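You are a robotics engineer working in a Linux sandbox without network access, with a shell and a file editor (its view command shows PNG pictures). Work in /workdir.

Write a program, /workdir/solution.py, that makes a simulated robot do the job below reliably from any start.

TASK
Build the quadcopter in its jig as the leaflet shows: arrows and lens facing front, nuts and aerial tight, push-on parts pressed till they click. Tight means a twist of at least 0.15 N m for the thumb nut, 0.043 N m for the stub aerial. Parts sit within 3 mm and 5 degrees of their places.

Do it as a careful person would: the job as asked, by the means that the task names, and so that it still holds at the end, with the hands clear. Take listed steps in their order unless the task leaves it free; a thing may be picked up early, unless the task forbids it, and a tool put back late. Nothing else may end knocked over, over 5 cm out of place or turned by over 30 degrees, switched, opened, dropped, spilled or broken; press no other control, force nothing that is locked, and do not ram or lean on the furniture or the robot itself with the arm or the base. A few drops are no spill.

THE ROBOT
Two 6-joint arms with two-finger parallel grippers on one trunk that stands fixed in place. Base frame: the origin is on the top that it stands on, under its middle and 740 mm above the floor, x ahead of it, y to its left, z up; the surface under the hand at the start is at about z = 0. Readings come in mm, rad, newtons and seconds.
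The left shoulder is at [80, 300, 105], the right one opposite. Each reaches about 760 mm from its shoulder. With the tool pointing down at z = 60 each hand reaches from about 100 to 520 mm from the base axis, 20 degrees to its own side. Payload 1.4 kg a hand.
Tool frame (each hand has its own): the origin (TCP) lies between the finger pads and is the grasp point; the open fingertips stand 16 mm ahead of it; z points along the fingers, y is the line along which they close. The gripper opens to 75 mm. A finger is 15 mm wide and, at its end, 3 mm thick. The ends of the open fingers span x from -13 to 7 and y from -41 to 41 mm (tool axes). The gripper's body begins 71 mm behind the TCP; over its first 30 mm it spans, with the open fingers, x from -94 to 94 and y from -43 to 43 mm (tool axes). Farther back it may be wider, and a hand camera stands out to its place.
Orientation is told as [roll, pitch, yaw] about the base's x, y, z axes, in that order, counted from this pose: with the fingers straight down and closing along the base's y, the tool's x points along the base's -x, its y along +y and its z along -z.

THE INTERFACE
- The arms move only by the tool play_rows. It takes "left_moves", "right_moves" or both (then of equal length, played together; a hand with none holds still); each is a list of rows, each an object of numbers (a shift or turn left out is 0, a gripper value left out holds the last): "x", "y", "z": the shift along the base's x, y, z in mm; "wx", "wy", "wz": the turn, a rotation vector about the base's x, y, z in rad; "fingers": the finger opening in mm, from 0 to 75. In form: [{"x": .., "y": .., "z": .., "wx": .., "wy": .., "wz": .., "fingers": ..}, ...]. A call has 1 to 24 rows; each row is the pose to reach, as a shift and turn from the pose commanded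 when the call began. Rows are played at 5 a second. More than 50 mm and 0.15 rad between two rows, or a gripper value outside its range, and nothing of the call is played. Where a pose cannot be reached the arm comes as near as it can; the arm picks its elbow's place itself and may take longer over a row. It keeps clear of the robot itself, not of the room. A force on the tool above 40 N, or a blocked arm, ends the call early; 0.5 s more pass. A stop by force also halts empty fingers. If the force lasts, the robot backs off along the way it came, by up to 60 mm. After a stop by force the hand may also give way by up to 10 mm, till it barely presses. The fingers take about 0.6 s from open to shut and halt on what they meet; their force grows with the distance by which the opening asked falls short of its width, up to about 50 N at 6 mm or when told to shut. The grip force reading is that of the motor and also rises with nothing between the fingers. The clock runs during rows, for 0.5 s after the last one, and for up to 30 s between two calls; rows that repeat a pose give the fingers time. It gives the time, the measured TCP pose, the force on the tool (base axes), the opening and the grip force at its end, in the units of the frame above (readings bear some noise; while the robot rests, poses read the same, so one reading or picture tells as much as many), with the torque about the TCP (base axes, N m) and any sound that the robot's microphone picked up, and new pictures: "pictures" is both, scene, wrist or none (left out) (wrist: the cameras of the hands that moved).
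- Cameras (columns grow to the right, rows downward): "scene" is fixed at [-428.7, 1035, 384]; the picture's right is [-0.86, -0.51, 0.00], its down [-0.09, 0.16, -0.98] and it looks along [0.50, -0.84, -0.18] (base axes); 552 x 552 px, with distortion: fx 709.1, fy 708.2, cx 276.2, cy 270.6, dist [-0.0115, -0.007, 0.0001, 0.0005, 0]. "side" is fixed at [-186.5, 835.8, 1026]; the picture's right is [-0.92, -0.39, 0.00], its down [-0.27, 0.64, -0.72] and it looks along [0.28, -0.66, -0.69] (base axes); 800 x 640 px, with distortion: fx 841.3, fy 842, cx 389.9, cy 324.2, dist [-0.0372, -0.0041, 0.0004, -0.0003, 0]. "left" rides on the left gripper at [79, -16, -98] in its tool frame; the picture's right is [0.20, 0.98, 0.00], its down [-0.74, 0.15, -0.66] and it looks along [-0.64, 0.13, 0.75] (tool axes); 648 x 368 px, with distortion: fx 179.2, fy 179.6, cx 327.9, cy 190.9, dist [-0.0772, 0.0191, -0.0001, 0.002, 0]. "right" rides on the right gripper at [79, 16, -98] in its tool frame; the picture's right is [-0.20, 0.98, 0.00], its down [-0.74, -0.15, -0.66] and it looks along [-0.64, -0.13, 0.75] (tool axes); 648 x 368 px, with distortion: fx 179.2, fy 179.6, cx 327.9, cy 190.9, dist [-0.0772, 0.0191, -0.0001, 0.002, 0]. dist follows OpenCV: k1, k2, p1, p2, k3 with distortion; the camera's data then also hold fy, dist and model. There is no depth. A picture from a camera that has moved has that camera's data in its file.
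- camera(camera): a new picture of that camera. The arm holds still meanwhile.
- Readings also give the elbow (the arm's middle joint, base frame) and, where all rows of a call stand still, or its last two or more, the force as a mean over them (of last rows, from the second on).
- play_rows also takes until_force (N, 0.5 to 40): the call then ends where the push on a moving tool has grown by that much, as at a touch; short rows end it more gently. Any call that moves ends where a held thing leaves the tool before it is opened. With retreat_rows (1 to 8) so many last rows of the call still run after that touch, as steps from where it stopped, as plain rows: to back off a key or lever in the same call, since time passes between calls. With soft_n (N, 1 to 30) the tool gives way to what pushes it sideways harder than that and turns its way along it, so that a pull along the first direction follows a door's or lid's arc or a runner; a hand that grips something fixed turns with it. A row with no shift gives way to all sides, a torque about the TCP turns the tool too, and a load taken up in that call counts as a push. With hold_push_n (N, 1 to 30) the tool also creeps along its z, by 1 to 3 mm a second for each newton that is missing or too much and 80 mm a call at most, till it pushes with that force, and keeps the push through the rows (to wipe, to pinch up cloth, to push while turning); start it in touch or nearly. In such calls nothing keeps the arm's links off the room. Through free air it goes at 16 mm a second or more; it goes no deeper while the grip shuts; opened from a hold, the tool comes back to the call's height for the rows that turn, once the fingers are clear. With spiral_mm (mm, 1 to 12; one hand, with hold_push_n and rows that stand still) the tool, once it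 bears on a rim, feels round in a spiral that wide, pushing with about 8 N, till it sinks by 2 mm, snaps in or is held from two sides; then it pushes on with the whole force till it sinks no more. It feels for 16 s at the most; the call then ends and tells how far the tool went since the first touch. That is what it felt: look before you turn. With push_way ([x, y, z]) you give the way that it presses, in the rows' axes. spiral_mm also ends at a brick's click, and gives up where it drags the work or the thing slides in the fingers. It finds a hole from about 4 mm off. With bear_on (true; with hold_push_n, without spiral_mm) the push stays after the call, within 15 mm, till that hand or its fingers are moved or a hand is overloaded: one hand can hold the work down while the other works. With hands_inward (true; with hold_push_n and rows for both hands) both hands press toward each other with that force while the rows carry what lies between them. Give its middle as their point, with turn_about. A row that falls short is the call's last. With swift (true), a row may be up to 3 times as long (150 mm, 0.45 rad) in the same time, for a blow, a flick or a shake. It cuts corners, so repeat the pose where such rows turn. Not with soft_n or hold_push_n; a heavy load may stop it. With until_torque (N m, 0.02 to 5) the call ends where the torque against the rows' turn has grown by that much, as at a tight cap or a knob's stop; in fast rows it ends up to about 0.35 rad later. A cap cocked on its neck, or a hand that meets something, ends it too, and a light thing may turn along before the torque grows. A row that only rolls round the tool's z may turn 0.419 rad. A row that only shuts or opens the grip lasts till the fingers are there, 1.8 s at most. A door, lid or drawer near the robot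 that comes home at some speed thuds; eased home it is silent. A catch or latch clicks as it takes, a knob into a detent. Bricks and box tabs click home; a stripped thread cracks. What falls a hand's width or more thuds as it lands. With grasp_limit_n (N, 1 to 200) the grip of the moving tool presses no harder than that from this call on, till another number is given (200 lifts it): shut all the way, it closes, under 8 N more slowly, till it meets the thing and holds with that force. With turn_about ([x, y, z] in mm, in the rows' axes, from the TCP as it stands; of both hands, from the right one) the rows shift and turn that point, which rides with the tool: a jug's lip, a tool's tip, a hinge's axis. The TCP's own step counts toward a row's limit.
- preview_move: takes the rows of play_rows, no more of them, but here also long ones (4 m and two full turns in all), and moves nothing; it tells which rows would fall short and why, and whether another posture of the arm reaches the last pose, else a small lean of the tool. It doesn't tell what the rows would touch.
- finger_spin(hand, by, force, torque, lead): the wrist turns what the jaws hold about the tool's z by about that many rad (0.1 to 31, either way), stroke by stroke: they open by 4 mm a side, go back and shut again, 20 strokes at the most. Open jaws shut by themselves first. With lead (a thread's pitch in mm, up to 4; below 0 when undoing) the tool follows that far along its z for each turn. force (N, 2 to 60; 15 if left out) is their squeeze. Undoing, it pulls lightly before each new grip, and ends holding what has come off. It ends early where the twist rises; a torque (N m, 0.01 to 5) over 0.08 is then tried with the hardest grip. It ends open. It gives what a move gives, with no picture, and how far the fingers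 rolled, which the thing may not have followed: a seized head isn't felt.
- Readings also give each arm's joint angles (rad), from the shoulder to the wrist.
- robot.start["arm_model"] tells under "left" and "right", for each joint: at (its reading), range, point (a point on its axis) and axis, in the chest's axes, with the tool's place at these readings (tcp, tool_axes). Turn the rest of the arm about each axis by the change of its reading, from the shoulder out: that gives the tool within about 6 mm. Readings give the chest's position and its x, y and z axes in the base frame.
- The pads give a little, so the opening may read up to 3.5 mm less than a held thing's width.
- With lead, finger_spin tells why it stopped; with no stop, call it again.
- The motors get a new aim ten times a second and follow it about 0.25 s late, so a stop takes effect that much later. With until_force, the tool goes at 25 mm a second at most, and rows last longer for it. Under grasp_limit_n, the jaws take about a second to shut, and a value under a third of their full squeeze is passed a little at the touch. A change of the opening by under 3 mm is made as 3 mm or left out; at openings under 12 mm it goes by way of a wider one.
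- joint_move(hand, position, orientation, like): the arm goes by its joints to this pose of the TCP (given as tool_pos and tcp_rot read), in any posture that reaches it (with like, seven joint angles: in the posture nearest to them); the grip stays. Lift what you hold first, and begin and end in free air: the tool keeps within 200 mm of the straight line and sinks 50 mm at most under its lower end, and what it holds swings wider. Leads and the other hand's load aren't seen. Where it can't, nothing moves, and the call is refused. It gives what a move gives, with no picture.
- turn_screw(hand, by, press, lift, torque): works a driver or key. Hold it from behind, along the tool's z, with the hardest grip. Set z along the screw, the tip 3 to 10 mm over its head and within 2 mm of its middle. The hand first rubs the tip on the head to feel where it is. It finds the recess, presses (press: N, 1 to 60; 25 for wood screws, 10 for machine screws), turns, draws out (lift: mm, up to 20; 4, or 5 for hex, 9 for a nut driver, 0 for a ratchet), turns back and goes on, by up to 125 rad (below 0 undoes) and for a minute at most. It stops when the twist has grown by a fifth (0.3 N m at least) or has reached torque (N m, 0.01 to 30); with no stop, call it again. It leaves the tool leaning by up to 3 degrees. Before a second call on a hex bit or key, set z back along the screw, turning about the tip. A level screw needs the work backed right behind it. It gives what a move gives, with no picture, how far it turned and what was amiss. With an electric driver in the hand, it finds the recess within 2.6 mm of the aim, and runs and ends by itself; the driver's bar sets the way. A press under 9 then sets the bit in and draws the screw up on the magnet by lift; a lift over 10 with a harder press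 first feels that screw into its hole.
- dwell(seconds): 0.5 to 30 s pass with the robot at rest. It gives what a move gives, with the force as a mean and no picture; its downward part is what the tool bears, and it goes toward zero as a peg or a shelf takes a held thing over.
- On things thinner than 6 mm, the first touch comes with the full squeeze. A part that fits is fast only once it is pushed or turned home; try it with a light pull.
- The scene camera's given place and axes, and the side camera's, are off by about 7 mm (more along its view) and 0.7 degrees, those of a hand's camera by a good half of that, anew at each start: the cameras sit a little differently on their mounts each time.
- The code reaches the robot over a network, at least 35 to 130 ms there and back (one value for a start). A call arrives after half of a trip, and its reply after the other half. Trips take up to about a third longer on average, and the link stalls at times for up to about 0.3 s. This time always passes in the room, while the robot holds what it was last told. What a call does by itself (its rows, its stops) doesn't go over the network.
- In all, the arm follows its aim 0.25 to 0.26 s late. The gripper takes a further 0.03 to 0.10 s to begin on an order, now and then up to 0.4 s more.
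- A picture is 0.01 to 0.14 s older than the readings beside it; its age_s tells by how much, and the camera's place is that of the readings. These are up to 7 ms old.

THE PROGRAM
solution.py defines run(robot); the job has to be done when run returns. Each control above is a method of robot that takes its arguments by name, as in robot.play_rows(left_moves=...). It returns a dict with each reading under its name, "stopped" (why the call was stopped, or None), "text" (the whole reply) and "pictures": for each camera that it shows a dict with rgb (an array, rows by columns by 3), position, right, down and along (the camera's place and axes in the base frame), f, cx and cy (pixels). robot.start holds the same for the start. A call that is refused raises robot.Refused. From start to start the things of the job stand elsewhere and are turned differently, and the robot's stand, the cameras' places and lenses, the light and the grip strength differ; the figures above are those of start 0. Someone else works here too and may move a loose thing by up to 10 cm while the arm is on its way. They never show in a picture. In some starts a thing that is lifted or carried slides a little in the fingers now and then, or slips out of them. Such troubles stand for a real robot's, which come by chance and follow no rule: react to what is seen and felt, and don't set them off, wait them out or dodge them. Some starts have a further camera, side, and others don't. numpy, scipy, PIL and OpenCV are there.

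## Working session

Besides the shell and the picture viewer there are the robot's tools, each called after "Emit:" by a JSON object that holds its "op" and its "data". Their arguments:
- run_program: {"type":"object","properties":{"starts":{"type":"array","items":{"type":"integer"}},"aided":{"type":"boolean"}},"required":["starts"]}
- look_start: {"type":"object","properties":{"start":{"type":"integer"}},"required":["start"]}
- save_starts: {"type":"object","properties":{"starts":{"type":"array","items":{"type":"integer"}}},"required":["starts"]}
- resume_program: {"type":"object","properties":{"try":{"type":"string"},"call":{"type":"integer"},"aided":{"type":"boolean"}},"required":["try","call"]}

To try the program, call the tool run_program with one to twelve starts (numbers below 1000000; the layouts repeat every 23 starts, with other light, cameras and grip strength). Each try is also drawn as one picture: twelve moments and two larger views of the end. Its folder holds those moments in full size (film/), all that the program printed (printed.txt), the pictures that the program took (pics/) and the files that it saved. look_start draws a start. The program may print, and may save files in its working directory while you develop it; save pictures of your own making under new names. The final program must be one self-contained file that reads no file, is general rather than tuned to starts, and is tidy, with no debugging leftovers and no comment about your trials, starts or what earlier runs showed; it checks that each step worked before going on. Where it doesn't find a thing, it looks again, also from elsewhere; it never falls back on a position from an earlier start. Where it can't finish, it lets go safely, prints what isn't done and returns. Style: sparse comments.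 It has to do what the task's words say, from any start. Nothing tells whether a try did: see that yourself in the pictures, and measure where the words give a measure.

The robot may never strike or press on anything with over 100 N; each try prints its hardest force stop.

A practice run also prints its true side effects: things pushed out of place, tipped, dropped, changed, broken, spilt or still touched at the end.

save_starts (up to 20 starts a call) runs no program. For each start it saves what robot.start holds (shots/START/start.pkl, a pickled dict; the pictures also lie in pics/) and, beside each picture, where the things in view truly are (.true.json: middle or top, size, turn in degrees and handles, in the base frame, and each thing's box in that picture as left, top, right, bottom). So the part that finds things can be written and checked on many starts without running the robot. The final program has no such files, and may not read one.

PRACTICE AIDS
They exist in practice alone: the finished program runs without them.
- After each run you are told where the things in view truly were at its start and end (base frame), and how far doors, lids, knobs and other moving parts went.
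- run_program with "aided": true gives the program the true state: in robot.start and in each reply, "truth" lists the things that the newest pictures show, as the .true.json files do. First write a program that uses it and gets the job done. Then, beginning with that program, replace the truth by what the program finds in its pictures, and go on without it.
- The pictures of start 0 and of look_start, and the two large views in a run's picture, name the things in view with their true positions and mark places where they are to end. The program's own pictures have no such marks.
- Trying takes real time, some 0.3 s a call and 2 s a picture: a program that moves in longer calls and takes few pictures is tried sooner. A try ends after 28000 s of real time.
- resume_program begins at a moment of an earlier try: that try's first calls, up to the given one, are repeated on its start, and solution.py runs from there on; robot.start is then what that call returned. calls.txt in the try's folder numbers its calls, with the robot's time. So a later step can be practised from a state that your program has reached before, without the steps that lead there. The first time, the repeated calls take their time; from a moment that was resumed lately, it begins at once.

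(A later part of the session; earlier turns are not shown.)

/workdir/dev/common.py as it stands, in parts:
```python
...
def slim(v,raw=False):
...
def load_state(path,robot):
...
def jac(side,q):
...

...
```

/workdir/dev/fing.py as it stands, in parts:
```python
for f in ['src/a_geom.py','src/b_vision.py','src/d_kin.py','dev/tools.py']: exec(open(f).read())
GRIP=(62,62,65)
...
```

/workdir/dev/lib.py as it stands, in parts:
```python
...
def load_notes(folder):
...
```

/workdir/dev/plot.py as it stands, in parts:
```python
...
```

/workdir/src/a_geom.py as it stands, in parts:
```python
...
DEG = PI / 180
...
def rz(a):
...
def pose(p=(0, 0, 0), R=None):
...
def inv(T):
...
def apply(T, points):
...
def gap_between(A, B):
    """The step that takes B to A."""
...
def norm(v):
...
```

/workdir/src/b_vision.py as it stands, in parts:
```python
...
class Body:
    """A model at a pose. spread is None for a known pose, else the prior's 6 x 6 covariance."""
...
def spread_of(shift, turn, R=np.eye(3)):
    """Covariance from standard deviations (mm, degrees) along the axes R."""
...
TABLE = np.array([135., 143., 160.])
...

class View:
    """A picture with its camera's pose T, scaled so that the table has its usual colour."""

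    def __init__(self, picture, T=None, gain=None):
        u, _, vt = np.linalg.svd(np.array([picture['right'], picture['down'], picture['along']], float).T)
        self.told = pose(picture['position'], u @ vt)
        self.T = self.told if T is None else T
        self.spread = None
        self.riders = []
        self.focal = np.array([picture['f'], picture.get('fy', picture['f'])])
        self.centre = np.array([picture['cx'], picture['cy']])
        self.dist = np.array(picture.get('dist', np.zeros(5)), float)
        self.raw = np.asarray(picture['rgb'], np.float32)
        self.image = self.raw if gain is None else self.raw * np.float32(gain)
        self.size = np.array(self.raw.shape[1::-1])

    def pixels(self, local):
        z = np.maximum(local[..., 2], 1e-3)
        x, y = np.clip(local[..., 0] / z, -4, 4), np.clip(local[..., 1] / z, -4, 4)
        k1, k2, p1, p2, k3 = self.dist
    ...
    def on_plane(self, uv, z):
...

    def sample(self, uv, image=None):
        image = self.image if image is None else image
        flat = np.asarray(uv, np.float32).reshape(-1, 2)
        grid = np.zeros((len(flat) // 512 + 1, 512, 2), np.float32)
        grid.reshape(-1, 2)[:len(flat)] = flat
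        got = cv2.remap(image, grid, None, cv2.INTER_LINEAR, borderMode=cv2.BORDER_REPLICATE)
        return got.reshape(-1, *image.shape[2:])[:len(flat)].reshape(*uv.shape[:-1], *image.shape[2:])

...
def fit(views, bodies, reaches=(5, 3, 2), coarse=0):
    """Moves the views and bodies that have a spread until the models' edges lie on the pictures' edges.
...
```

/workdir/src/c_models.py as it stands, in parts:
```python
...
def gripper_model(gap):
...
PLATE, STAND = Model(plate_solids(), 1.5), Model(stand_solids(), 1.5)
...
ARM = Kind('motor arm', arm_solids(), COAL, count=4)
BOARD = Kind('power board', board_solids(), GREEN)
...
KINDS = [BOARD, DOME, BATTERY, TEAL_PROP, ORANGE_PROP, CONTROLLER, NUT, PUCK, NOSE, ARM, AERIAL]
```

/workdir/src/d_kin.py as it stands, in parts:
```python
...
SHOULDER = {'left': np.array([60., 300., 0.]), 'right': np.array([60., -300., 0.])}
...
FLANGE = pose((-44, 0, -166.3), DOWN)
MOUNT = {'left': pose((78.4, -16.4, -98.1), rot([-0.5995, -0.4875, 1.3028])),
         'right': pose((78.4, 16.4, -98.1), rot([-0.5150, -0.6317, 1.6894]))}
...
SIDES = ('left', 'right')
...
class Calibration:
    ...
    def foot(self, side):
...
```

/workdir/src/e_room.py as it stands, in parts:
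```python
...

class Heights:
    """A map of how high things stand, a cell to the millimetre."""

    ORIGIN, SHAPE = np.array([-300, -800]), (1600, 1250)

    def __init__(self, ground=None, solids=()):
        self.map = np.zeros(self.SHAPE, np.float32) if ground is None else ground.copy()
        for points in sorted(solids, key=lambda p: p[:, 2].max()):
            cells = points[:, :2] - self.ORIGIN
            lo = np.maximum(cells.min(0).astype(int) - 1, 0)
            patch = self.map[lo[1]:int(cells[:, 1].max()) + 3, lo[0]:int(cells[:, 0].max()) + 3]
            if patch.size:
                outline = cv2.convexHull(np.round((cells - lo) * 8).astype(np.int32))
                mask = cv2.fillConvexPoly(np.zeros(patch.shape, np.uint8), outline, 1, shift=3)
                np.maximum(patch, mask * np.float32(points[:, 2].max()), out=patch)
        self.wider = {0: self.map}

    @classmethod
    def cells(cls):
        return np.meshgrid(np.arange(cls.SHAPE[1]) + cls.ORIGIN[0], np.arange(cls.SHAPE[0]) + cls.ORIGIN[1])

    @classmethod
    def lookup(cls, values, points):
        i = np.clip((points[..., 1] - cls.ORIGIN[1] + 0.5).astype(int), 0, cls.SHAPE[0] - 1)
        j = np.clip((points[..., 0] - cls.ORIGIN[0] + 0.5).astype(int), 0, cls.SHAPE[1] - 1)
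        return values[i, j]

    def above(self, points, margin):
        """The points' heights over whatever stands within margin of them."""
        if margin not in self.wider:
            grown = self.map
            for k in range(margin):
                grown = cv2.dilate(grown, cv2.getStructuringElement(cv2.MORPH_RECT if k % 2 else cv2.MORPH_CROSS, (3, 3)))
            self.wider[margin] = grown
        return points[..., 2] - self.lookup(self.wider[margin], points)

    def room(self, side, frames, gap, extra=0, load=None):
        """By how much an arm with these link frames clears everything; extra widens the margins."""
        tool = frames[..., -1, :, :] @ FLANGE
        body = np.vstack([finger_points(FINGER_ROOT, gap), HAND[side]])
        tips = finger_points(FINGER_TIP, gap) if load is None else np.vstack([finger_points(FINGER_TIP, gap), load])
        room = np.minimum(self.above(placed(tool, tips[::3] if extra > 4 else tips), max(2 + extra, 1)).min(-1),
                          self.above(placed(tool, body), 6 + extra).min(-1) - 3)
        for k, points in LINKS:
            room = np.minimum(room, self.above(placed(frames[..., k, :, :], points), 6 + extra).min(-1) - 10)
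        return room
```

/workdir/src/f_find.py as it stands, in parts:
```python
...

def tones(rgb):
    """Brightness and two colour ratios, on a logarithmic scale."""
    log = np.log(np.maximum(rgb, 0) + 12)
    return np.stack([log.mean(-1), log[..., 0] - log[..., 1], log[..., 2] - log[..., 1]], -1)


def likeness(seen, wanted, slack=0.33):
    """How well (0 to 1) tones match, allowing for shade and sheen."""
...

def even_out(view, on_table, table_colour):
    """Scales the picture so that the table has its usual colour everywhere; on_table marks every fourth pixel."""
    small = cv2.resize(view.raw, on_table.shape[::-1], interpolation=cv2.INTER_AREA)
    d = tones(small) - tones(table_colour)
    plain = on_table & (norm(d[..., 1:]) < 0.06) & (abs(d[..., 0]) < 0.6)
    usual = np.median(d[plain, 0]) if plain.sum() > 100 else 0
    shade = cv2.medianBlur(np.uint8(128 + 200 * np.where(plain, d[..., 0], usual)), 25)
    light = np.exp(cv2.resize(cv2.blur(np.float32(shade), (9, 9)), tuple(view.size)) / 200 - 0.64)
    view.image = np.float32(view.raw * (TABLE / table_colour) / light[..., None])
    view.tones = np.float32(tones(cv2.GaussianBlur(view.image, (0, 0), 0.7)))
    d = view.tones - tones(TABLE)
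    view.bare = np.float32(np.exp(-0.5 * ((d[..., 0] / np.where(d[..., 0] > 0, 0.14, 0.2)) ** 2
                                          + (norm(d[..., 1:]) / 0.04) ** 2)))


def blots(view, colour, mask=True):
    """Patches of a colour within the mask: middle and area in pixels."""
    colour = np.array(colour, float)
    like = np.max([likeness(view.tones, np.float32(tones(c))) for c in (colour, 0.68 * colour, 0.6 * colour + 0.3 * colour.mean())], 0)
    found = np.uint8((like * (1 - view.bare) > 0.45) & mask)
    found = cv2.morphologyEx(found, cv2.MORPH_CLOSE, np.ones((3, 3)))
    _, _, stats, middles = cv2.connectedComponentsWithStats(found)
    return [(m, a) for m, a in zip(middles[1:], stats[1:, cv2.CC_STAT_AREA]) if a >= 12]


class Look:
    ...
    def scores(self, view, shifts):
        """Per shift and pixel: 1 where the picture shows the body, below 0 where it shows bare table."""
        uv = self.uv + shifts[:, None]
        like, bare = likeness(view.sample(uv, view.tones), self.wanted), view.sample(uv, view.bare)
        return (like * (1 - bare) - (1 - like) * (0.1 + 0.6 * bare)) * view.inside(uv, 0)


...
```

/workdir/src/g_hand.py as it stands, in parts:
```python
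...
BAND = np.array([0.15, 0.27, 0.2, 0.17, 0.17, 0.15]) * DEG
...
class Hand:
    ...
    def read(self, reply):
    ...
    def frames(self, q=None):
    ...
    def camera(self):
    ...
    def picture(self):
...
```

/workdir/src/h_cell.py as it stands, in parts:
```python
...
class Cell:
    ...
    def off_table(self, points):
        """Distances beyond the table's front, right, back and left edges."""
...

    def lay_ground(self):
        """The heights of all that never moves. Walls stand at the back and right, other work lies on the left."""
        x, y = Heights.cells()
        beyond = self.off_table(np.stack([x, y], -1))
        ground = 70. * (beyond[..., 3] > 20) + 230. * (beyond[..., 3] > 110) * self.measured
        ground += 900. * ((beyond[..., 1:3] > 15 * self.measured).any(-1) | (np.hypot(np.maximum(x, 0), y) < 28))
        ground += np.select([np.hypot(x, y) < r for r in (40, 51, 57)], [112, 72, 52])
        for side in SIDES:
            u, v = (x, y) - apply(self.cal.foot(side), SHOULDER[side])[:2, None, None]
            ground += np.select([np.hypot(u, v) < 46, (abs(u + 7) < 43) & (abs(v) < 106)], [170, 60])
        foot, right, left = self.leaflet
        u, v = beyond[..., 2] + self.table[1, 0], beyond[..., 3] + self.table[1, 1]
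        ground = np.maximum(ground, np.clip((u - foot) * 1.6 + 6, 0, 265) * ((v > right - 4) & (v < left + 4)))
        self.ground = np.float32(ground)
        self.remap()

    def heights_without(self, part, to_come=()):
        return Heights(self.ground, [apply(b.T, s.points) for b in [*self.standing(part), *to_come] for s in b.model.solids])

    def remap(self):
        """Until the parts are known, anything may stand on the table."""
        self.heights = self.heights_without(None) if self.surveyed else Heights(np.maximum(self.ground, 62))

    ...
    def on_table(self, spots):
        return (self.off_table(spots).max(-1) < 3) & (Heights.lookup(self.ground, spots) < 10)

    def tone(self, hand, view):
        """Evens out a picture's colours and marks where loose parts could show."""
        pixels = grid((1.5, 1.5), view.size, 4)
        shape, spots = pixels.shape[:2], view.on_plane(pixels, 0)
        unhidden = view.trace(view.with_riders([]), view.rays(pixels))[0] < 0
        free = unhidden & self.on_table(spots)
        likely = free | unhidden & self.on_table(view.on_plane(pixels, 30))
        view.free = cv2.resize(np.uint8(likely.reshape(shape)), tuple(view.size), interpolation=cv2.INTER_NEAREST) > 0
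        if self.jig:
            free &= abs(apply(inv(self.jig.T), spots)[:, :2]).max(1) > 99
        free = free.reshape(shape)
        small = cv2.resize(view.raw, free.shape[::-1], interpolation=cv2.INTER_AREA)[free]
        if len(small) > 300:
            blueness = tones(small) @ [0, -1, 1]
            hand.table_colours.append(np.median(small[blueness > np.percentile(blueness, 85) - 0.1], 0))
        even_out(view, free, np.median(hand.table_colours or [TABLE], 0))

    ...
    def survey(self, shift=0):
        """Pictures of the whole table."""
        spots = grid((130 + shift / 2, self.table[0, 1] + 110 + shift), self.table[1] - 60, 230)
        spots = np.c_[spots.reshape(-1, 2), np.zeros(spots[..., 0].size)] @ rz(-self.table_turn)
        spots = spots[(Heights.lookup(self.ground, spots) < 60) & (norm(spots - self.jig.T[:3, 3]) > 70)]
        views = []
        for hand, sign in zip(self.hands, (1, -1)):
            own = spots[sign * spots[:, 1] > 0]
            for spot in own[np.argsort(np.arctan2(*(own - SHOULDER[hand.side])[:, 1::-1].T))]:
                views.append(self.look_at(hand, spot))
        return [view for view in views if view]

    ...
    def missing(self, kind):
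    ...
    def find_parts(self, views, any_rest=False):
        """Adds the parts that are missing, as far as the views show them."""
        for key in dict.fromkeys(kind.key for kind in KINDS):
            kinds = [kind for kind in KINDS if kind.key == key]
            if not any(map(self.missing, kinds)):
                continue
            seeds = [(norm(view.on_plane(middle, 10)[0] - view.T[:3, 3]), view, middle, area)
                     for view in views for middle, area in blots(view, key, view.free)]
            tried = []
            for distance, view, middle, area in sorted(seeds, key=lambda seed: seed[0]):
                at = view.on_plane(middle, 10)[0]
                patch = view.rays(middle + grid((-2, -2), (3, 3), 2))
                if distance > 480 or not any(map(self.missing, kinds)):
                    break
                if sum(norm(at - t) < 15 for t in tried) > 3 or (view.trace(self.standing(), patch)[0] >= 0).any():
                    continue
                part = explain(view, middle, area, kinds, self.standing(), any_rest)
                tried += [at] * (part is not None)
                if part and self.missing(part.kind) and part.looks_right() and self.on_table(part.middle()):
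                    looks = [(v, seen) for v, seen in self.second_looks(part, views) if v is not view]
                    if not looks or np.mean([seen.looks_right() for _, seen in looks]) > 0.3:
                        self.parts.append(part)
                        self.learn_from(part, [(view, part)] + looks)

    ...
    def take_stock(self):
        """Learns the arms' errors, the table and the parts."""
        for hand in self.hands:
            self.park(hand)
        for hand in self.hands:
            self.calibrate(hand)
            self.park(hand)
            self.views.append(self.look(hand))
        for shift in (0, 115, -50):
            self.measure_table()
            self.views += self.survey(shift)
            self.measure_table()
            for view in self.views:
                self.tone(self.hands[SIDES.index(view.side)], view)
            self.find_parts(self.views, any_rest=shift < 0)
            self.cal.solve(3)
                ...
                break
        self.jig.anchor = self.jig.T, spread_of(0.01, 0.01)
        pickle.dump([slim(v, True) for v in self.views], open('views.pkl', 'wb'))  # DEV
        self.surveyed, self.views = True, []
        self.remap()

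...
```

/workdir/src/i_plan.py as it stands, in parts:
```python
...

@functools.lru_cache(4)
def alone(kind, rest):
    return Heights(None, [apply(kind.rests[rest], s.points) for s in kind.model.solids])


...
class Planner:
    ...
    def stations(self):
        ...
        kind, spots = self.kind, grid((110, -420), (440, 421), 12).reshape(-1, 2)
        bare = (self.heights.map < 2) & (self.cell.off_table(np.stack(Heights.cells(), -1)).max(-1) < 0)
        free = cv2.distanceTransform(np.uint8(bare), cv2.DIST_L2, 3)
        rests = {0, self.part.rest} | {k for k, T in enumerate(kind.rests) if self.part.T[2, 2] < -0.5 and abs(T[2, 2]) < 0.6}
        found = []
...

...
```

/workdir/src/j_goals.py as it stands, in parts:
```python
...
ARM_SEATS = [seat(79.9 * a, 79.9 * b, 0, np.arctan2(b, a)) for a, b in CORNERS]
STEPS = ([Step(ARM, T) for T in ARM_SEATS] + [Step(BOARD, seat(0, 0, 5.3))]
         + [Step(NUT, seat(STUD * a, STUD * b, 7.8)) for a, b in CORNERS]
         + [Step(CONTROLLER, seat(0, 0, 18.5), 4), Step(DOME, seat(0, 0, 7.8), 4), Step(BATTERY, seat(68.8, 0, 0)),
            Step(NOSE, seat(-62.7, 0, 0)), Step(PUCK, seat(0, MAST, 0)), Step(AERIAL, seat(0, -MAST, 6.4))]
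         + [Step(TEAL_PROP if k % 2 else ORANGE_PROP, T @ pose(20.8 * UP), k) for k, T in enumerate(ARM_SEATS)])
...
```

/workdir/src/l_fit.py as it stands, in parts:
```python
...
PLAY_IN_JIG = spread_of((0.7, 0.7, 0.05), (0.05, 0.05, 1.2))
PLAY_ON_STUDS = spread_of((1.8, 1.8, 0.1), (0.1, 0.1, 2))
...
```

```bash
cd /workdir && cat > /tmp/p7.py <<'E'
exec(open('dev/lib.py').read())
from scipy.optimize import least_squares
S=[]
for f in sorted(glob.glob('runs/034_start*/plays.pkl')):
    P=pickle.load(open(f,'rb'))
    if '28' in f: P=[p for p in P if p['t']<560]
    for side in SIDES:
        Q=[p for p in P if p['side']==side]
        if not Q: continue
        ok=np.array([not(p['stopped'] or abs(p['force'][2])>2.2 or p['how'] or p['fingers']) for p in Q])
        a=np.array([p['aims'][-1] for p in Q])/DEG; a0=np.array([p['a0'] for p in Q])/DEG; q=np.array([p['q'] for p in Q])/DEG; q0=np.array([p['q0'] for p in Q])/DEG
        n=np.array([len(p['aims']) for p in Q]); test=ok&(n==1)&(abs(a-a0).max(1)>1e-4)&np.roll(ok,1)&(abs(a-q0).max(1)<2)
        J=np.array([(np.r_[rz(-p['q'][0])@jac(side,p['q'])[:,:3].T])*1000*DEG for p in Q])
        S.append((ok,test,a,a0,q,q0,J))
def errs(band,gain,ema,soft=0.0):
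    out=[]
    for ok,test,a,a0,q,q0,J in S:
        b=np.zeros(6)
        for i in range(len(a)):
            dq=q[i]-q0[i]
            if test[i]:
                d=a[i]-q0[i]-b; pred=gain*np.sign(d)*np.maximum(abs(d)-band,0)+soft*(a[i]-a0[i])
                out.append(np.r_[J[i]@(dq-pred),dq-pred])
            if ok[i] and abs(a[i]-a0[i]).max()>1e-4:
                w=np.clip(abs(dq)/0.15,0,1); b=b+ema*w*(a[i]-q[i]-band*np.sign(dq)-b)
    return np.array(out)
B=BAND/DEG
print('zero',errs(B,0,0).std(0).round(2)); print('incr',errs(B,0,0,1).std(0).round(2))
for ema in (0,0.2,0.4,0.7):
    for k in (0.5,1,1.5): print(ema,k,errs(B*k,1,ema).std(0).round(2))
r=least_squares(lambda x:errs(x[:6],x[6:12],x[18],x[12:18])[:,3:].ravel(),np.r_[B,np.ones(6),np.zeros(6),0.3],max_nfev=12); x=r.x
print(x.round(2)); print(errs(x[:6],x[6:12],x[18],x[12:18]).std(0).round(2))
E
time python /tmp/p7.py
```

```text
zero [1.33 1.21 2.18 0.19 0.28 0.59 0.47 0.2  0.24]
incr [0.93 0.88 2.28 0.13 0.35 0.42 0.32 0.17 0.19]
0 0.5 [0.77 0.78 1.55 0.12 0.29 0.39 0.31 0.16 0.18]
0 1 [0.75 0.71 1.28 0.11 0.22 0.36 0.28 0.14 0.15]
0 1.5 [0.85 0.86 1.33 0.13 0.19 0.35 0.27 0.15 0.16]
0.2 0.5 [0.71 0.73 1.52 0.11 0.26 0.34 0.26 0.15 0.17]
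0.2 1 [0.71 0.72 1.22 0.11 0.19 0.32 0.24 0.14 0.15]
0.2 1.5 [0.82 0.87 1.29 0.14 0.18 0.33 0.25 0.15 0.16]
0.4 0.5 [0.72 0.74 1.57 0.11 0.25 0.35 0.26 0.14 0.16]
0.4 1 [0.72 0.75 1.28 0.12 0.19 0.33 0.25 0.14 0.15]
0.4 1.5 [0.84 0.88 1.34 0.14 0.19 0.35 0.26 0.16 0.16]
0.7 0.5 [0.75 0.77 1.66 0.12 0.25 0.36 0.28 0.14 0.16]
0.7 1 [0.77 0.81 1.38 0.13 0.2  0.36 0.27 0.15 0.16]
0.7 1.5 [0.89 0.9  1.47 0.14 0.21 0.38 0.29 0.18 0.18]
[0.06 0.26 0.15 0.12 0.09 0.11 0.54 0.62 0.73 0.67 0.47 0.53 0.24 0.07 0.13 0.15 0.26 0.25 0.1 ]
[0.65 0.59 1.05 0.1  0.16 0.32 0.23 0.12 0.14]
real	0m38.325s
user	0m38.830s
sys	0m0.160s
```

```bash
cd /workdir && grep -B5 'slipped out' runs/034_start3[46]/log.txt | cut -c15-200; echo; awk '/^== flight/{f=1} f' runs/034_start34/log.txt | head -14 | cut -c1-200; grep -B12 -m1 'teal propeller is not home' runs/034_start3[36]/log.txt | cut -c15-190
```

```text
34/log.txt-## step 0 call 61 cpu 78
34/log.txt-== motor arm [196. 122.] right last cost 2.5 pen 0.0 tilt 9/9 t 186.1
34/log.txt-hover #0 sup 0.48 ext 481 match 0.23 shown 0.99 [-1.1 -0.2  0.   0.   0.   0.6] gap 30.4 F [ 0.3  0.2 -0.2]
34/log.txt-closed #1 sup 0.51 ext 277 match 0.01 shown 0.66 [ 0.5  0.3  0.   0.   0.  -0.1] gap 15.1 F [0.4 1.3 1.7] [ 0.1 -0.1 -0.8 -0.1  0.   0.4]
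34/log.txt-goal [470.6  -2.3  30. ]
34/log.txt:Trying again: the motor arm has slipped out.

36/log.txt-blocked [-2.6  0.9  2.5 -0.1  0.8  0.1] gap 30.1 F [-3.6  0.4 -0.9] 
36/log.txt-Trying again: the left hand has met something.
36/log.txt-== motor arm [606. 314.] left via cost 11.4 pen 0.0 tilt 0/0 t 581.2
36/log.txt-hover #26 sup 0.80 ext 655 match 0.44 shown 1.00 [-0.1 -0.6  0.  -0.   0.   0.1] gap 30.1 F [-1.8  0.4  0.6]
36/log.txt-closed #27 sup 0.75 ext 723 match 0.41 shown 0.99 [ 2.  -0.7  0.  -0.   0.  -0.5] gap 14.9 F [0.5 0.  0.6] [-1.6  0.3 -2.1 -0.   0.3  0.2]
36/log.txt:Trying again: the motor arm has slipped out.

== flight controller [ 656. -480.] right via cost 11.4 pen 2.1 tilt 42/42 t 1295.9
hover #88 sup 0.64 ext 320 match 0.47 shown 1.00 [ 3.3  1.7  0.   0.  -0.   0.6] gap 52.7 F [ 0.7  0.3 -0.1]
closed #89 sup 0.17 ext 260 match 0.34 shown 0.96 [ 1.3  1.6  0.  -0.   0.  -1. ] gap 31.1 F [-1.  -0.4 -1.1] [-0.9  1.  -4.1  0.3  0.5 -0.1]
held #90 sup 0.35 ext 154 match 0.51 shown 0.98 [-2.1 -0.4  0.6 -1.8 10.7 -0.3] [0.3  0.34 0.26 0.48 0.19 0.36] slid 5.0
Trying again: there is no place to put the flight controller down.
While recovering: there is no place to put the flight controller down.
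While recovering: there is no place to put the flight controller down.
While recovering: there is no place to put the flight controller down.
!!!! GIVEUP the flight controller could not be put down
Traceback (most recent call last):
  File "solution.py", line 2062, in do_step
    self.put_down(leg, self.goal(step))
    ~~~~~~~~~~~~~^^^^^^^^^^^^^^^^^^^^^^
  File "solution.py", line 1797, in put_down
33/log.txt-lowered [ 0.5  0.9  5.9  0.5 -0.5  0. ] gap 12.0 F [ 0.3 -0.1  5.9]  TRUE [[304.0, 2.0, 66.0], 135.0, 1, [58.0, 75.0]]
33/log.txt-lined up [-1.3 -0.8  9.8  0.1  0.2  0. ]
33/log.txt-lowered [-0.8 -1.3  3.4  0.1 -0.1 -0. ] gap 12.0 F [-0.2  0.1  3.4]  TRUE [[302.0, 0.0, 64.0], 135.0, 0, [56.0, 73.0]]
33/log.txt- push 8 sunk -0.4 [ 0.3 -0.7 -0.6 -0.1 -0.2 -0. ] gap 12.0 F [-1.2  0.2  8.4]  TRUE [[302.0, 0.0, 64.0], 135.0, 1, [55.0, 73.0]]
33/log.txt- push 13 sunk -0.0 [ 0.3 -0.8 -1.6 -0.  -0.4  0.1] gap 12.0 F [-0.5  0.8 13. ]  TRUE [[302.0, 0.0, 64.0], 135.0, 1, [55.0, 72.0]]
33/log.txt- push 17 sunk 0.0 [ 0.5 -1.1 -2.1 -0.2 -0.4 -0. ] gap 12.0 F [-1.   0.  16.6]  TRUE [[302.0, 0.0, 64.0], 135.0, 1, [55.0, 72.0]]
33/log.txt- push 20 sunk -0.1 [ 0.3 -1.  -2.4 -0.3 -0.4 -0.1] gap 12.0 F [-1.3 -0.7 19. ]  TRUE [[302.0, 0.0, 64.0], 135.0, 1, [55.0, 72.0]]
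33/log.txt- push 23 sunk 0.2 [ 0.2 -1.1 -3.  -0.4 -0.3  0. ] gap 12.0 F [-0.2 -0.5 22.8]  TRUE [[302.0, 0.0, 64.0], 135.0, 1, [55.0, 72.0]]
33/log.txt-jig #201 sup 0.08 ext 145 [ 0.8 -1.3 -1.1 -0.  -0.  -0. ] [-0.9 -0.4 -0.  -0.  -0.  -0.5]
33/log.txt- push 9 sunk 15.4 [  0.2  -7.1 -16.5  -3.    0.6  -0.1] gap 7.8 F [ 0.8 -0.1  2.4]  TRUE [[233.0, -41.0, 7.0], 120.0, 99, [-2.0, 16.0]]
33/log.txt-jig #202 sup 0.08 ext 161 [ 0.8 -1.2 -0.9 -0.  -0.1 -0.1] [-0.4 -0.3 -0.  -0.  -0.  -0.3]
33/log.txt- push 9 sunk 11.2 [  0.2  -5.3 -12.3  -2.    0.2  -0.1] gap 7.8 F [0.6 0.8 6. ]  TRUE [[233.0, -41.0, 7.0], 120.0, 99, [-2.0, 16.0]]
33/log.txt:!!!! GIVEUP the teal propeller is not home

36/log.txt-lowered [-0.5  2.6  4.7  0.7 -0.2  0.3] gap 11.9 F [1.  0.3 5.1]  TRUE [[467.0, -157.0, 60.0], 138.0, 0, [51.0, 68.0]]
36/log.txt-lined up [-0.6 -1.2  9.7  0.2  0.   0. ]
36/log.txt-lowered [-0.1 -2.   2.5  0.  -0.2 -0.1] gap 11.9 F [1.1 0.4 5.1]  TRUE [[467.0, -157.0, 60.0], 138.0, 0, [51.0, 68.0]]
36/log.txt- push 8 sunk -0.0 [ 0.1 -1.1 -0.9 -0.3 -0.1  0. ] gap 11.9 F [0.3 0.2 8.1]  TRUE [[467.0, -157.0, 60.0], 138.0, 0, [51.0, 68.0]]
36/log.txt- push 13 sunk 0.4 [-0.2 -1.2 -1.8 -0.3 -0.1  0. ] gap 11.9 F [ 0.8  0.5 14.2]  TRUE [[467.0, -157.0, 60.0], 138.0, 0, [51.0, 68.0]]
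36/log.txt- push 17 sunk 0.4 [-0.4 -1.5 -2.2 -0.5 -0.1  0.2] gap 11.9 F [ 1.   2.  16.5]  TRUE [[467.0, -157.0, 60.0], 138.0, 0, [51.0, 68.0]]
36/log.txt- push 20 sunk 0.5 [-0.8 -2.  -2.6 -0.4 -0.2  0.2] gap 11.9 F [ 0.   1.  20.4]  TRUE [[467.0, -157.0, 60.0], 138.0, 0, [51.0, 68.0]]
36/log.txt- push 23 sunk 1.3 [-0.9 -2.8 -3.8 -0.7 -0.1  0.1] gap 11.9 F [-1.5  0.8 22.1]  TRUE [[467.0, -157.0, 60.0], 138.0, 0, [51.0, 68.0]]
36/log.txt-jig #203 sup 0.08 ext 141 [ 0.7 -1.5 -0.8 -0.  -0.1 -0. ] [-0.2  0.  -0.  -0.  -0.   0.1]
36/log.txt- push 9 sunk 14.1 [ -1.5  -8.3 -15.   -3.    0.7   0. ] gap 7.7 F [-0.4 -0.3  2.3]  TRUE [[467.0, -157.0, 60.0], 138.0, 0, [51.0, 68.0]]
36/log.txt-jig #204 sup 0.06 ext 161 [ 0.4 -1.7 -0.8 -0.1 -0.1 -0. ] [-0.7 -0.4 -0.   0.  -0.  -0.4]
36/log.txt- push 9 sunk 13.7 [ -1.   -7.8 -14.7  -2.9   0.6   0.1] gap 7.7 F [ 0.5 -0.4  3. ]  TRUE [[467.0, -157.0, 60.0], 138.0, 0, [51.0, 68.0]]
36/log.txt:!!!! GIVEUP the teal propeller is not home
```

```bash
cd /workdir && for s in 24 30 34; do grep -E '^measured' runs/034_start$s/log.txt | cut -c1-120; awk '/^## step 5/{exit} /^(goal|lowered)/{l[n++]=$0} /^## step/{print l[n-1]}' runs/034_start$s/log.txt | cut -c1-160; done; ls runs/034_start24; tail -3 runs/034_start24/log.txt | cut -c1-300
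```

```text
measured motor arm sup 0.62 ext 856 [-2.3  1.8 -0.  -0.   0.   2.4]
measured motor arm sup 0.56 ext 521 [ 2.8  3.4 -0.   0.   0.   2.9]
measured motor arm sup 0.57 ext 639 [ 1.7 -1.5  0.   0.   0.   1.5]
measured motor arm sup 0.67 ext 816 [-0.2 -1.4  0.   0.   0.   0.5]
measured power board sup 0.44 ext 2114 [-0.2 -0.2 -0.   0.   0.   0.6]

lowered [-0.5 -0.8  0.2  0.2  0.  -0.1] gap 15.2 F [ 0.5 -0.9  4.5]  TRUE [[437.0, 123.0, 44.0], 45.0, 0, [30.0, 58.0]]
lowered [0.96 0.6  0.37 0.   0.   0.  ] gap 15.2 F [-0.8 -0.4  2.5]  TRUE [[439.0, 17.0, 44.0], -45.0, 0, [30.0, 58.0]]
lowered [-1.2 -0.1  0.3  0.  -0.1 -0. ] gap 15.2 F [2.7 0.2 3.6]  TRUE [[236.0, -12.0, 14.0], -106.0, 0, [0.0, 28.0]]
lowered [ 0.3 -0.2 -1.  -0.2 -0.2  0.1] gap 15.2 F [ 2.  -1.4  4.4]  TRUE [[332.0, 124.0, 44.0], 135.0, 0, [30.0, 58.0]]
measured motor arm sup 0.62 ext 752 [-3.   2.6 -0.  -0.   0.   3.3]
measured motor arm sup 0.52 ext 657 [ 1.8  2.3 -0.   0.   0.   2. ]
measured motor arm sup 0.48 ext 489 [-0.1 -1.  -0.   0.   0.   0.6]
measured motor arm sup 0.62 ext 1125 [-0.6 -1.4  0.   0.  -0.   0.1]
measured power board sup 0.46 ext 2125 [-0.8 -0.3 -0.  -0.   0.  -0.2]

lowered [-0.4 -0.2 -0.9 -0.1 -0.1 -0.2] gap 15.1 F [ 2.3 -0.1  4.9]  TRUE [[437.0, 72.0, 44.0], 45.0, 0, [30.0, 58.0]]
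lowered [-0.3 -0.5 -0.7 -0.2 -0.2 -0.1] gap 15.0 F [ 1.8 -0.8  3.5]  TRUE [[437.0, -32.0, 44.0], -45.0, 0, [30.0, 59.0]]
lowered [-0.3 -0.  -0.9  0.  -0.2 -0.1] gap 15.1 F [ 0.7 -1.2  4.1]  TRUE [[331.0, -32.0, 44.0], -135.0, 0, [30.0, 58.0]]
lowered [-0.1  1.1 -1.1 -0.1  0.1 -0.1] gap 15.1 F [-2.3  1.4  1.3]  TRUE [[332.0, 74.0, 44.0], 135.0, 0, [30.0, 58.0]]
measured motor arm sup 0.50 ext 290 [ 0.4 -0.9 -0.  -0.   0.   0.1]
measured motor arm sup 0.62 ext 668 [ 1.3  2.1 -0.  -0.   0.   1.5]
measured motor arm sup 0.72 ext 527 [ 0.4  0.   0.   0.  -0.   0. ]
measured motor arm sup 0.70 ext 894 [ 2.   1.2  0.  -0.   0.  -1.3]
measured power board sup 0.47 ext 2120 [-0.4 -0.4 -0.   0.  -0.   0.1]

lowered [ 0.6  1.5 -1.   0.  -0.3 -0.1] gap 15.0 F [ 0.9 -0.1  1.9]  TRUE [[436.0, -27.0, 44.0], 45.0, 0, [30.0, 58.0]]
lowered [ 0.1  0.4 -0.4  0.1 -0.2  0.1] gap 15.1 F [1.2 0.6 2.3]  TRUE [[437.0, -132.0, 45.0], -45.0, 1, [30.0, 59.0]]
lowered [-0.2  1.  -1.3  0.2  0.1  0. ] gap 15.0 F [1.2 0.6 2.6]  TRUE [[331.0, -133.0, 44.0], -136.0, 0, [30.0, 58.0]]
lowered [ 0.  -1.1 -0.2 -0.2 -0.1  0.2] gap 15.0 F [0.3 0.1 1.7]  TRUE [[331.0, -28.0, 44.0], 135.0, 0, [30.0, 58.0]]
calls.txt
ck_1039_s13.pkl
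ck_1092_s14.pkl
ck_109_s2.pkl
ck_1137_s15.pkl
ck_1189_s16.pkl
ck_1247_s17.pkl
ck_1289_s18.pkl
ck_132_s3.pkl
ck_1342_s19.pkl
ck_193_s4.pkl
ck_232_s5.pkl
ck_293_s6.pkl
ck_344_s7.pkl
ck_400_s8.pkl
ck_461_s9.pkl
ck_534_s10.pkl
ck_60_s0.pkl
ck_625_s11.pkl
ck_689_s12.pkl
ck_85_s1.pkl
film
film.png
log.txt
notes.pkl
pics
plays.pkl
printed.txt
solution.py
views.pkl
    elif isinstance(x,Body): out.append('sup %.2f ext %d'%(x.support,x.extent)+(' match %.2f shown %.2f'%(x.match,x.shown) if hasattr(x,'match') else ''))
                                                                     ^^^^^^^^
AttributeError: 'Body' object has no attribute 'extent'
```

```bash
cd /workdir && cat > /tmp/arms.py <<'E'
exec(open('dev/lib.py').read())
d=sys.argv[1]; N=load_notes(d); c=load_state(glob.glob('runs/%s/ck_*_s5.pkl'%d)[0],None)
step={}; s=0; import re
for l in open('runs/%s/log.txt'%d):
    if l.startswith('## step'): s=int(l.split()[2])
    m=re.match(r'jig #(\d+)',l)
    if m and 1<=s<=10: step.setdefault(s,int(m.group(1)))
for s,k in step.items():
    tag,v,bs=N[k]; v.spread=spread_of(1.5,0.3); v.riders=[(gripper_model(round(v.gap)),inv(MOUNT[v.side]))]
    arms=[Body(ARM.model,c.jig.T@T,spread_of((2.5,2.5,0.1),(0.1,0.1,2))) for T in ARM_SEATS[:s]]
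    sc=[Body(PLATE,c.jig.T,PLAY_IN_JIG),Body(STAND,c.jig.T)]+arms+([Body(BOARD.model,c.jig.T@STEPS[4].seat,PLAY_ON_STUDS)] if s>4 else [])
    fit([v],sc,(5,3,2,1.5))
    g=gap_between(sc[0].T,c.jig.T)
    print('before step',s,'plate',g[:2].round(1),round(g[5]/DEG,1),' arms side shift',[('%.1f'%(inv(sc[0].T@T)@a.T)[1,3] if a.extent>150 else '-') for a,T in zip(arms,ARM_SEATS)])
E
python /tmp/arms.py 034_start24; python /tmp/arms.py 034_start30;python /tmp/arms.py 034_start34
```

```text
before step 1 plate [ 0.2 -0.2] 0.0  arms side shift ['0.9']
before step 2 plate [ 0.5 -0.1] -0.0  arms side shift ['-', '1.2']
before step 3 plate [ 0.1 -0.1] -0.1  arms side shift ['0.6', '-', '-0.4']
before step 4 plate [0.3 0.1] -0.1  arms side shift ['-0.1', '0.8', '-0.3', '-0.5']
before step 5 plate [-0.  -0.1] -0.4  arms side shift ['1.3', '2.3', '0.5', '0.4']
before step 6 plate [0.  0.1] -0.7  arms side shift ['3.2', '4.2', '3.1', '-']
before step 7 plate [-0.1 -0.1] -0.6  arms side shift ['-', '4.8', '1.6', '0.7']
before step 8 plate [0. 0.] -0.6  arms side shift ['2.6', '4.1', '-', '1.5']
before step 9 plate [-0.1  0.1] -0.6  arms side shift ['2.7', '-', '2.3', '1.3']
before step 10 plate [-0.1  0.2] -0.6  arms side shift ['2.6', '-', '2.2', '1.3']
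before step 1 plate [-0.4  0.1] 0.2  arms side shift ['-0.4']
before step 2 plate [-0.3  0.1] 0.1  arms side shift ['0.6', '0.4']
before step 3 plate [-0.4  0. ] 0.1  arms side shift ['-0.5', '-', '0.0']
before step 4 plate [-0.4  0.1] 0.0  arms side shift ['-0.2', '0.3', '0.2', '-1.3']
before step 5 plate [-0.4  0.2] 0.2  arms side shift ['-0.5', '-0.5', '-', '-0.5']
before step 6 plate [0.1 0.1] -0.5  arms side shift ['3.6', '2.1', '0.2', '-']
before step 7 plate [0.2 0.1] -0.8  arms side shift ['-', '3.5', '0.8', '1.4']
before step 8 plate [ 0.1 -0.1] -0.6  arms side shift ['3.7', '2.8', '-', '1.5']
before step 9 plate [0.1 0. ] -0.7  arms side shift ['3.9', '-', '1.2', '0.8']
before step 10 plate [-0.1  0.1] -0.5  arms side shift ['3.6', '-', '1.1', '0.9']
before step 1 plate [-0.3  0.4] 0.0  arms side shift ['0.3']
before step 2 plate [-0.1  0. ] -0.0  arms side shift ['-', '0.8']
before step 3 plate [-0.3 -0.1] 0.2  arms side shift ['-0.4', '-', '-0.5']
before step 4 plate [-0.4  0. ] -0.0  arms side shift ['-', '1.4', '-1.3', '0.1']
before step 5 plate [-0.5 -0.4] -0.1  arms side shift ['0.7', '0.6', '-0.7', '0.7']
before step 6 plate [ 0.  -0.2] -0.7  arms side shift ['-0.2', '2.2', '-1.1', '-']
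before step 7 plate [0.1 0.1] -0.5  arms side shift ['-0.6', '2.6', '-0.3', '-1.9']
before step 8 plate [0.  0.1] -0.5  arms side shift ['-1.6', '-', '0.6', '-1.3']
```

```bash
cd /workdir && ls runs/034_start24/pics | sed -n '1,8p;200,204p'; ls runs/034_start24/pics | wc -l; du -sh runs/034_start24/* | sort -h | tail -4; df -h . | tail -1; cat /tmp/p.py; ls dev/layout*.pkl | wc -l; grep -n "image\|\.raw\|tones\|bare" dev/tools.py dev/plot.py | head; sed -n '5,9p' runs/034_start24/calls.txt | cut -c1-150
```

```text
000_left.json
000_left.png
000_right.json
000_right.png
000_scene.json
000_scene.png
000_side.json
000_side.png
1391_left.png
1394_left.json
1394_left.png
1408_left.json
1408_left.png
424
2.1M	runs/034_start24/film
18M	runs/034_start24/views.pkl
59M	runs/034_start24/pics
142M	runs/034_start24/notes.pkl
/dev/vda        252G  5.3G   76G   7% /
exec(open('dev/lib.py').read())
import time
def cell_for(s):
    if s<8: c=load_layout(s)
    else:
        f=glob.glob('runs/02[12]_start%d/ck_*_stock.pkl'%s)[0]; c=load_state(f,None)
        for h in c.hands: h.q=h.aim=PARKED
    return c
if __name__=='__main__':
  for s in map(int,sys.argv[1:]):
    c=cell_for(s); out=[]; t0=time.time()
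    for k,(kind,T,host) in enumerate(STEPS):
        goal=c.jig.T@T; legs=[]
        for it in range(5):
            if not any(p.kind is kind and p.state=='loose' for p in c.parts): leg=None; p=None; break
            leg,p=best_leg(c,kind,goal)
            if leg is None: break
            legs.append('%s%d/%d'%(leg.hand.side[0]+('~%.1f~'%leg.hold.penalty if leg.hold.penalty else ''),*[round(np.arccos(min(1,-(X@leg.grasp)[2,2]))/DEG) for X in (leg.source,leg.target)]))
            p.T,p.rest=leg.target,leg.rest
            if leg.last: break
            c.remap()
        if leg is None: out.append('**%s NONE %s**'%(kind.name,None if p is None else (p.middle()[:2].round(),p.rest)))
        else: out.append('>'.join(legs))
        if p is not None: p.T,p.state=goal,'fitted'
        c.remap()
    print(s,'%.0fs'%(time.time()-t0),' '.join(out),flush=True)
8
dev/tools.py:10:    im=(255*np.clip(view.image[y0:y1,x0:x1]/255,0,1)**gamma).astype(np.uint8)
dev/tools.py:29:    im=cv2.remap(c.image,uv[...,0],uv[...,1],cv2.INTER_CUBIC)
5 17.2 s play_rows
6 20.6 s play_rows
7 21.3 s play_rows
8 27.3 s play_rows
9 30.9 s play_rows
```

```bash
cd /workdir && cp -r src src_034 && python - <<'E'
import re
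def sub(f,a,b,n=1):
    s=open('src/'+f).read(); assert s.count(a)>=1,(f,a); assert n!=1 or s.count(a)==1,(f,a,s.count(a)); open('src/'+f,'w').write(s.replace(a,b))
# ---- pictures: derived layers are kept for the last few only
sub('b_vision.py','''

class View:
    """A picture with its camera's pose T, scaled so that the table has its usual colour."""

    def __init__(self, picture, T=None, gain=None):
        u, _, vt = np.linalg.svd(np.array([picture['right'], picture['down'], picture['along']], float).T)
        self.told = pose(picture['position'], u @ vt)
        self.T = self.told if T is None else T
        self.spread = None
        self.riders = []
''','''Layers = collections.namedtuple('Layers', 'image tones bare')


def tones(rgb):
    """Brightness and two colour ratios, on a logarithmic scale."""
    log = np.log(np.maximum(rgb, 0) + 12)
    return np.stack([log.mean(-1), log[..., 0] - log[..., 1], log[..., 2] - log[..., 1]], -1)


class Exposure:
    """A picture, with the gains by colour and by place that give the table its usual colour."""

    def __init__(self, raw, gain=1.0, light=np.ones((2, 2))):
        self.raw, self.gain, self.light = raw, np.float32(gain), np.float32(light)


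@functools.lru_cache(4)
def develop(exposure):
    image = exposure.raw * exposure.gain / cv2.resize(exposure.light, exposure.raw.shape[1::-1])[..., None]
    tone = tones(cv2.GaussianBlur(image, (0, 0), 0.7))
    d = tone - np.float32(tones(TABLE))
    unlike = (d[..., 0] / np.where(d[..., 0] > 0, 0.14, 0.2)) ** 2 + (norm(d[..., 1:]) / 0.04) ** 2
    return Layers(image, tone, np.float32(np.exp(-0.5 * unlike)))


class View:
    """A picture with its camera's pose T. riders are the models that move with the camera."""

    def __init__(self, picture, T):
        self.T, self.spread, self.riders = T, None, []
''')
sub('b_vision.py','''        self.raw = np.asarray(picture['rgb'], np.float32)
        self.image = self.raw if gain is None else self.raw * np.float32(gain)
        self.size = np.array(self.raw.shape[1::-1])
''','''        self.exposure = Exposure(np.array(picture['rgb'], np.uint8))
        self.size = np.array(self.exposure.raw.shape[1::-1])

    def layers(self):
        return develop(self.exposure)
''')
sub('b_vision.py','''    def sample(self, uv, image=None):
        image = self.image if image is None else image
''','''    def sample(self, uv, layer='image'):
        image = getattr(self.layers(), layer)
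''')
sub('f_find.py','''def tones(rgb):
    """Brightness and two colour ratios, on a logarithmic scale."""
    log = np.log(np.maximum(rgb, 0) + 12)
    return np.stack([log.mean(-1), log[..., 0] - log[..., 1], log[..., 2] - log[..., 1]], -1)


''','')
s=open('src/f_find.py').read(); a=s.index('def even_out'); b=s.index('    found = np.uint8((like')
s=s[:a]+'''def reduced(view, shape):
    return cv2.resize(np.float32(view.exposure.raw), shape[::-1], interpolation=cv2.INTER_AREA)


def even_out(view, on_table, table_colour):
    """Scales the picture so that the table has its usual colour everywhere; on_table marks every fourth pixel."""
    d = tones(reduced(view, on_table.shape)) - tones(table_colour)
    plain = on_table & (norm(d[..., 1:]) < 0.06) & (abs(d[..., 0]) < 0.6)
    usual = np.median(d[plain, 0]) if plain.sum() > 100 else 0
    shade = cv2.medianBlur(np.uint8(128 + 200 * np.where(plain, d[..., 0], usual)), 25)
    view.exposure = Exposure(view.exposure.raw, TABLE / table_colour, np.exp(cv2.blur(np.float32(shade), (9, 9)) / 200 - 0.64))


def blots(view, colour, mask=True):
    """Patches of a colour within the mask: middle and area in pixels."""
    colour, layers = np.array(colour, float), view.layers()
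    shades = colour, 0.68 * colour, 0.6 * colour + 0.3 * colour.mean()
    like = np.max([likeness(layers.tones, np.float32(tones(shade))) for shade in shades], 0)
'''+s[b:]
s=s.replace('(1 - view.bare) > 0.45','(1 - layers.bare) > 0.45').replace("view.sample(uv, view.tones)","view.sample(uv, 'tones')").replace("view.sample(uv, view.bare)","view.sample(uv, 'bare')")
open('src/f_find.py','w').write(s)
sub('h_cell.py',"view.sample(uv, view.tones)","view.sample(uv, 'tones')")
sub('h_cell.py',"small = cv2.resize(view.raw, free.shape[::-1], interpolation=cv2.INTER_AREA)[free]","small = reduced(view, shape)[free]")
sub('h_cell.py',"""            seeds = [(norm(view.on_plane(middle, 10)[0] - view.T[:3, 3]), view, middle, area)
                     for view in views for middle, area in blots(view, key, view.free)]
""","""            seeds = [(norm(view.on_plane(middle, 10)[0] - view.T[:3, 3]), view, middle, area)
                     for view, found in zip(views, patches) for middle, area in found[key]]
""")
sub('h_cell.py',"""        for key in dict.fromkeys(kind.key for kind in KINDS):
            kinds = [kind for kind in KINDS if kind.key == key]
            if not any(map(self.missing, kinds)):
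                continue
""","""        keys = list(dict.fromkeys(kind.key for kind in KINDS if self.missing(kind)))
        patches = [{key: blots(view, key, view.free) for key in keys} for view in views]
        for key in keys:
            kinds = [kind for kind in KINDS if kind.key == key]
""")
# ---- heights in tenths of a millimetre
s=open('src/e_room.py').read(); a=s.index('class Heights'); b=s.index('    def room(self, side')
s=s[:a]+'''class Heights:
    """A map of how high things stand, in tenths of a millimetre and a cell to the millimetre."""

    ORIGIN, SHAPE = np.array([-200, -640]), (1400, 1050)

    def __init__(self, ground=0, solids=()):
        self.map = np.zeros(self.SHAPE, np.int16)
        self.map[:] = ground
        for points in solids:
            cells = points[:, :2] - self.ORIGIN
            lo = np.maximum(cells.min(0).astype(int) - 1, 0)
            patch = self.map[lo[1]:int(cells[:, 1].max()) + 3, lo[0]:int(cells[:, 0].max()) + 3]
            if patch.size:
                outline = cv2.convexHull(np.round((cells - lo) * 8).astype(np.int32))
                mask = cv2.fillConvexPoly(np.zeros(patch.shape, np.uint8), outline, 1, shift=3)
                np.maximum(patch, mask * np.int16(10 * points[:, 2].max()), out=patch)
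        self.wider = {0: self.map}

    @classmethod
    def cells(cls):
        return np.float32(np.ogrid[:cls.SHAPE[1]] + cls.ORIGIN[0]), np.float32(np.ogrid[:cls.SHAPE[0]] + cls.ORIGIN[1])[:, None]

    @classmethod
    def lookup(cls, values, points):
        i = np.clip((points[..., 1] - cls.ORIGIN[1] + 0.5).astype(int), 0, cls.SHAPE[0] - 1)
        j = np.clip((points[..., 0] - cls.ORIGIN[0] + 0.5).astype(int), 0, cls.SHAPE[1] - 1)
        return values[i, j]

    def above(self, points, margin):
        """The points' heights over whatever stands within margin of them."""
        if margin not in self.wider:
            grown = self.map
            for k in range(margin):
                grown = cv2.dilate(grown, cv2.getStructuringElement(cv2.MORPH_RECT if k % 2 else cv2.MORPH_CROSS, (3, 3)))
            self.wider[margin] = grown
        return points[..., 2] - self.lookup(self.wider[margin], points) / 10

'''+s[b:]
s=s[:s.index('    def room(self, side')]+'''    def room(self, side, frames, gap, extra=0, load=None):
        """By how much an arm with these link frames clears everything; extra widens the margins."""
        if frames.ndim > 3 and len(frames) > 150:
            return np.concatenate([self.room(side, frames[k:k + 150], gap, extra, load) for k in range(0, len(frames), 150)])
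'''+s[s.index('        tool = frames[..., -1, :, :] @ FLANGE\n        body'):]
open('src/e_room.py','w').write(s)
s=open('src/h_cell.py').read(); a=s.index('    def lay_ground'); b=s.index('    def heights_without')
s=s[:a]+'''    def lay_ground(self):
        """The heights of all that never moves. Walls stand at the back and right, other work lies on the left."""
        x, y = Heights.cells()
        cos, sin = np.float32([np.cos(self.table_turn), np.sin(self.table_turn)])
        u, v, ground = x * cos + y * sin, y * cos - x * sin, np.zeros(Heights.SHAPE, np.int16)
        (front, right), (back, left) = self.table
        self.top = (u > front) & (u < back) & (v > right) & (v < left)
        wall, (foot, low, high) = 15 * self.measured, self.leaflet
        blocks = [(v > left + 20, 70), (v > left + 110, 300 * self.measured), ((u > back + wall) | (v < right - wall), 900),
                  (np.hypot(np.maximum(x, 0), y) < 28, 900),
                  ((v > low - 4) & (v < high + 4), np.clip((u - foot) * 1.6 + 6, 0, 265))]
        blocks += [(np.hypot(x, y) < r, height) for r, height in ((40, 112), (51, 72), (57, 52))]
        for side in SIDES:
            a, b, _ = np.float32(apply(self.cal.foot(side), SHOULDER[side]))
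            blocks += [(np.hypot(x - a, y - b) < 46, 170), ((abs(x - a + 7) < 43) & (abs(y - b) < 106), 60)]
        for where, height in blocks:
            np.maximum(ground, where * np.int16(10 * height), out=ground)
        self.ground = Heights(ground)
        self.remap()

'''+s[b:]
s=s.replace("Heights(self.ground, [apply","Heights(self.ground.map, [apply").replace("Heights(np.maximum(self.ground, 62))","Heights(np.maximum(self.ground.map, 620))")
s=s.replace("(Heights.lookup(self.ground, spots) < 10)","(self.ground.above(spots * [1, 1, 0], 0) > -10)").replace("(Heights.lookup(self.ground, spots) < 60)","(self.ground.above(spots, 0) > -60)")
s=s.replace("        pickle.dump([slim(v, True) for v in self.views], open('views.pkl', 'wb'))  # DEV\n","        dump_views(self.views)  # DEV\n")
open('src/h_cell.py','w').write(s)
sub('i_plan.py',"Heights(None, [apply","Heights(0, [apply")
sub('i_plan.py',"@functools.lru_cache(4)\ndef alone","@functools.lru_cache(1)\ndef alone")
sub('i_plan.py',"""        bare = (self.heights.map < 2) & (self.cell.off_table(np.stack(Heights.cells(), -1)).max(-1) < 0)
        free = cv2.distanceTransform(np.uint8(bare), cv2.DIST_L2, 3)
""","""        free = cv2.distanceTransform(np.uint8((self.heights.map < 20) & self.cell.top), cv2.DIST_L2, 3)
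""")
E
grep -n "slack(" src/*.py | cut -c1-170; grep -n "\.ground\|\.told\|\.raw\b" src/*.py | cut -c1-150
```

```text
src/d_kin.py:53:def slack(q):
src/g_hand.py:106:        if slack(q).min() < 0:
src/g_hand.py:123:        within = slack(self.readings(ups)) > 0.005
src/h_cell.py:86:        for way in found[slack(found) > 0.02]:
src/h_cell.py:92:        if slack(q) < 0:
src/h_cell.py:127:        good = np.flatnonzero((slack(q) > 0.1) & (q[:, 2] < 2.5) & (slant < 1.0))
src/i_plan.py:95:        ease = np.minimum(slack(q), slack(hand.readings(pose(hover * UP) @ tools)))
src/l_fit.py:124:        free = slack(q) > 0.035
src/b_vision.py:137:        self.raw, self.gain, self.light = raw, np.float32(gain), np.float32(light)
src/b_vision.py:142:    image = exposure.raw * exposure.gain / cv2.resize(exposure.light, exposure.raw.shape[1::-1])[..., None]
src/b_vision.py:158:        self.size = np.array(self.exposure.raw.shape[1::-1])
src/f_find.py:19:    return cv2.resize(np.float32(view.exposure.raw), shape[::-1], interpolation=cv2.INTER_AREA)
src/f_find.py:28:    view.exposure = Exposure(view.exposure.raw, TABLE / table_colour, np.exp(cv2.blur(np.float32(shade), (9, 9)) / 200 - 0.64))
src/h_cell.py:60:        self.ground = Heights(ground)
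src/h_cell.py:64:        return Heights(self.ground.map, [apply(b.T, s.points) for b in [*self.standing(part), *to_come] for s in b.model.solids])
src/h_cell.py:68:        self.heights = self.heights_without(None) if self.surveyed else Heights(np.maximum(self.ground.map, 620))
src/h_cell.py:158:        return (self.off_table(spots).max(-1) < 3) & (self.ground.above(spots * [1, 1, 0], 0) > -10)
src/h_cell.py:208:        spots = spots[(self.ground.above(spots, 0) > -60) & (norm(spots - self.jig.T[:3, 3]) > 70)]
```

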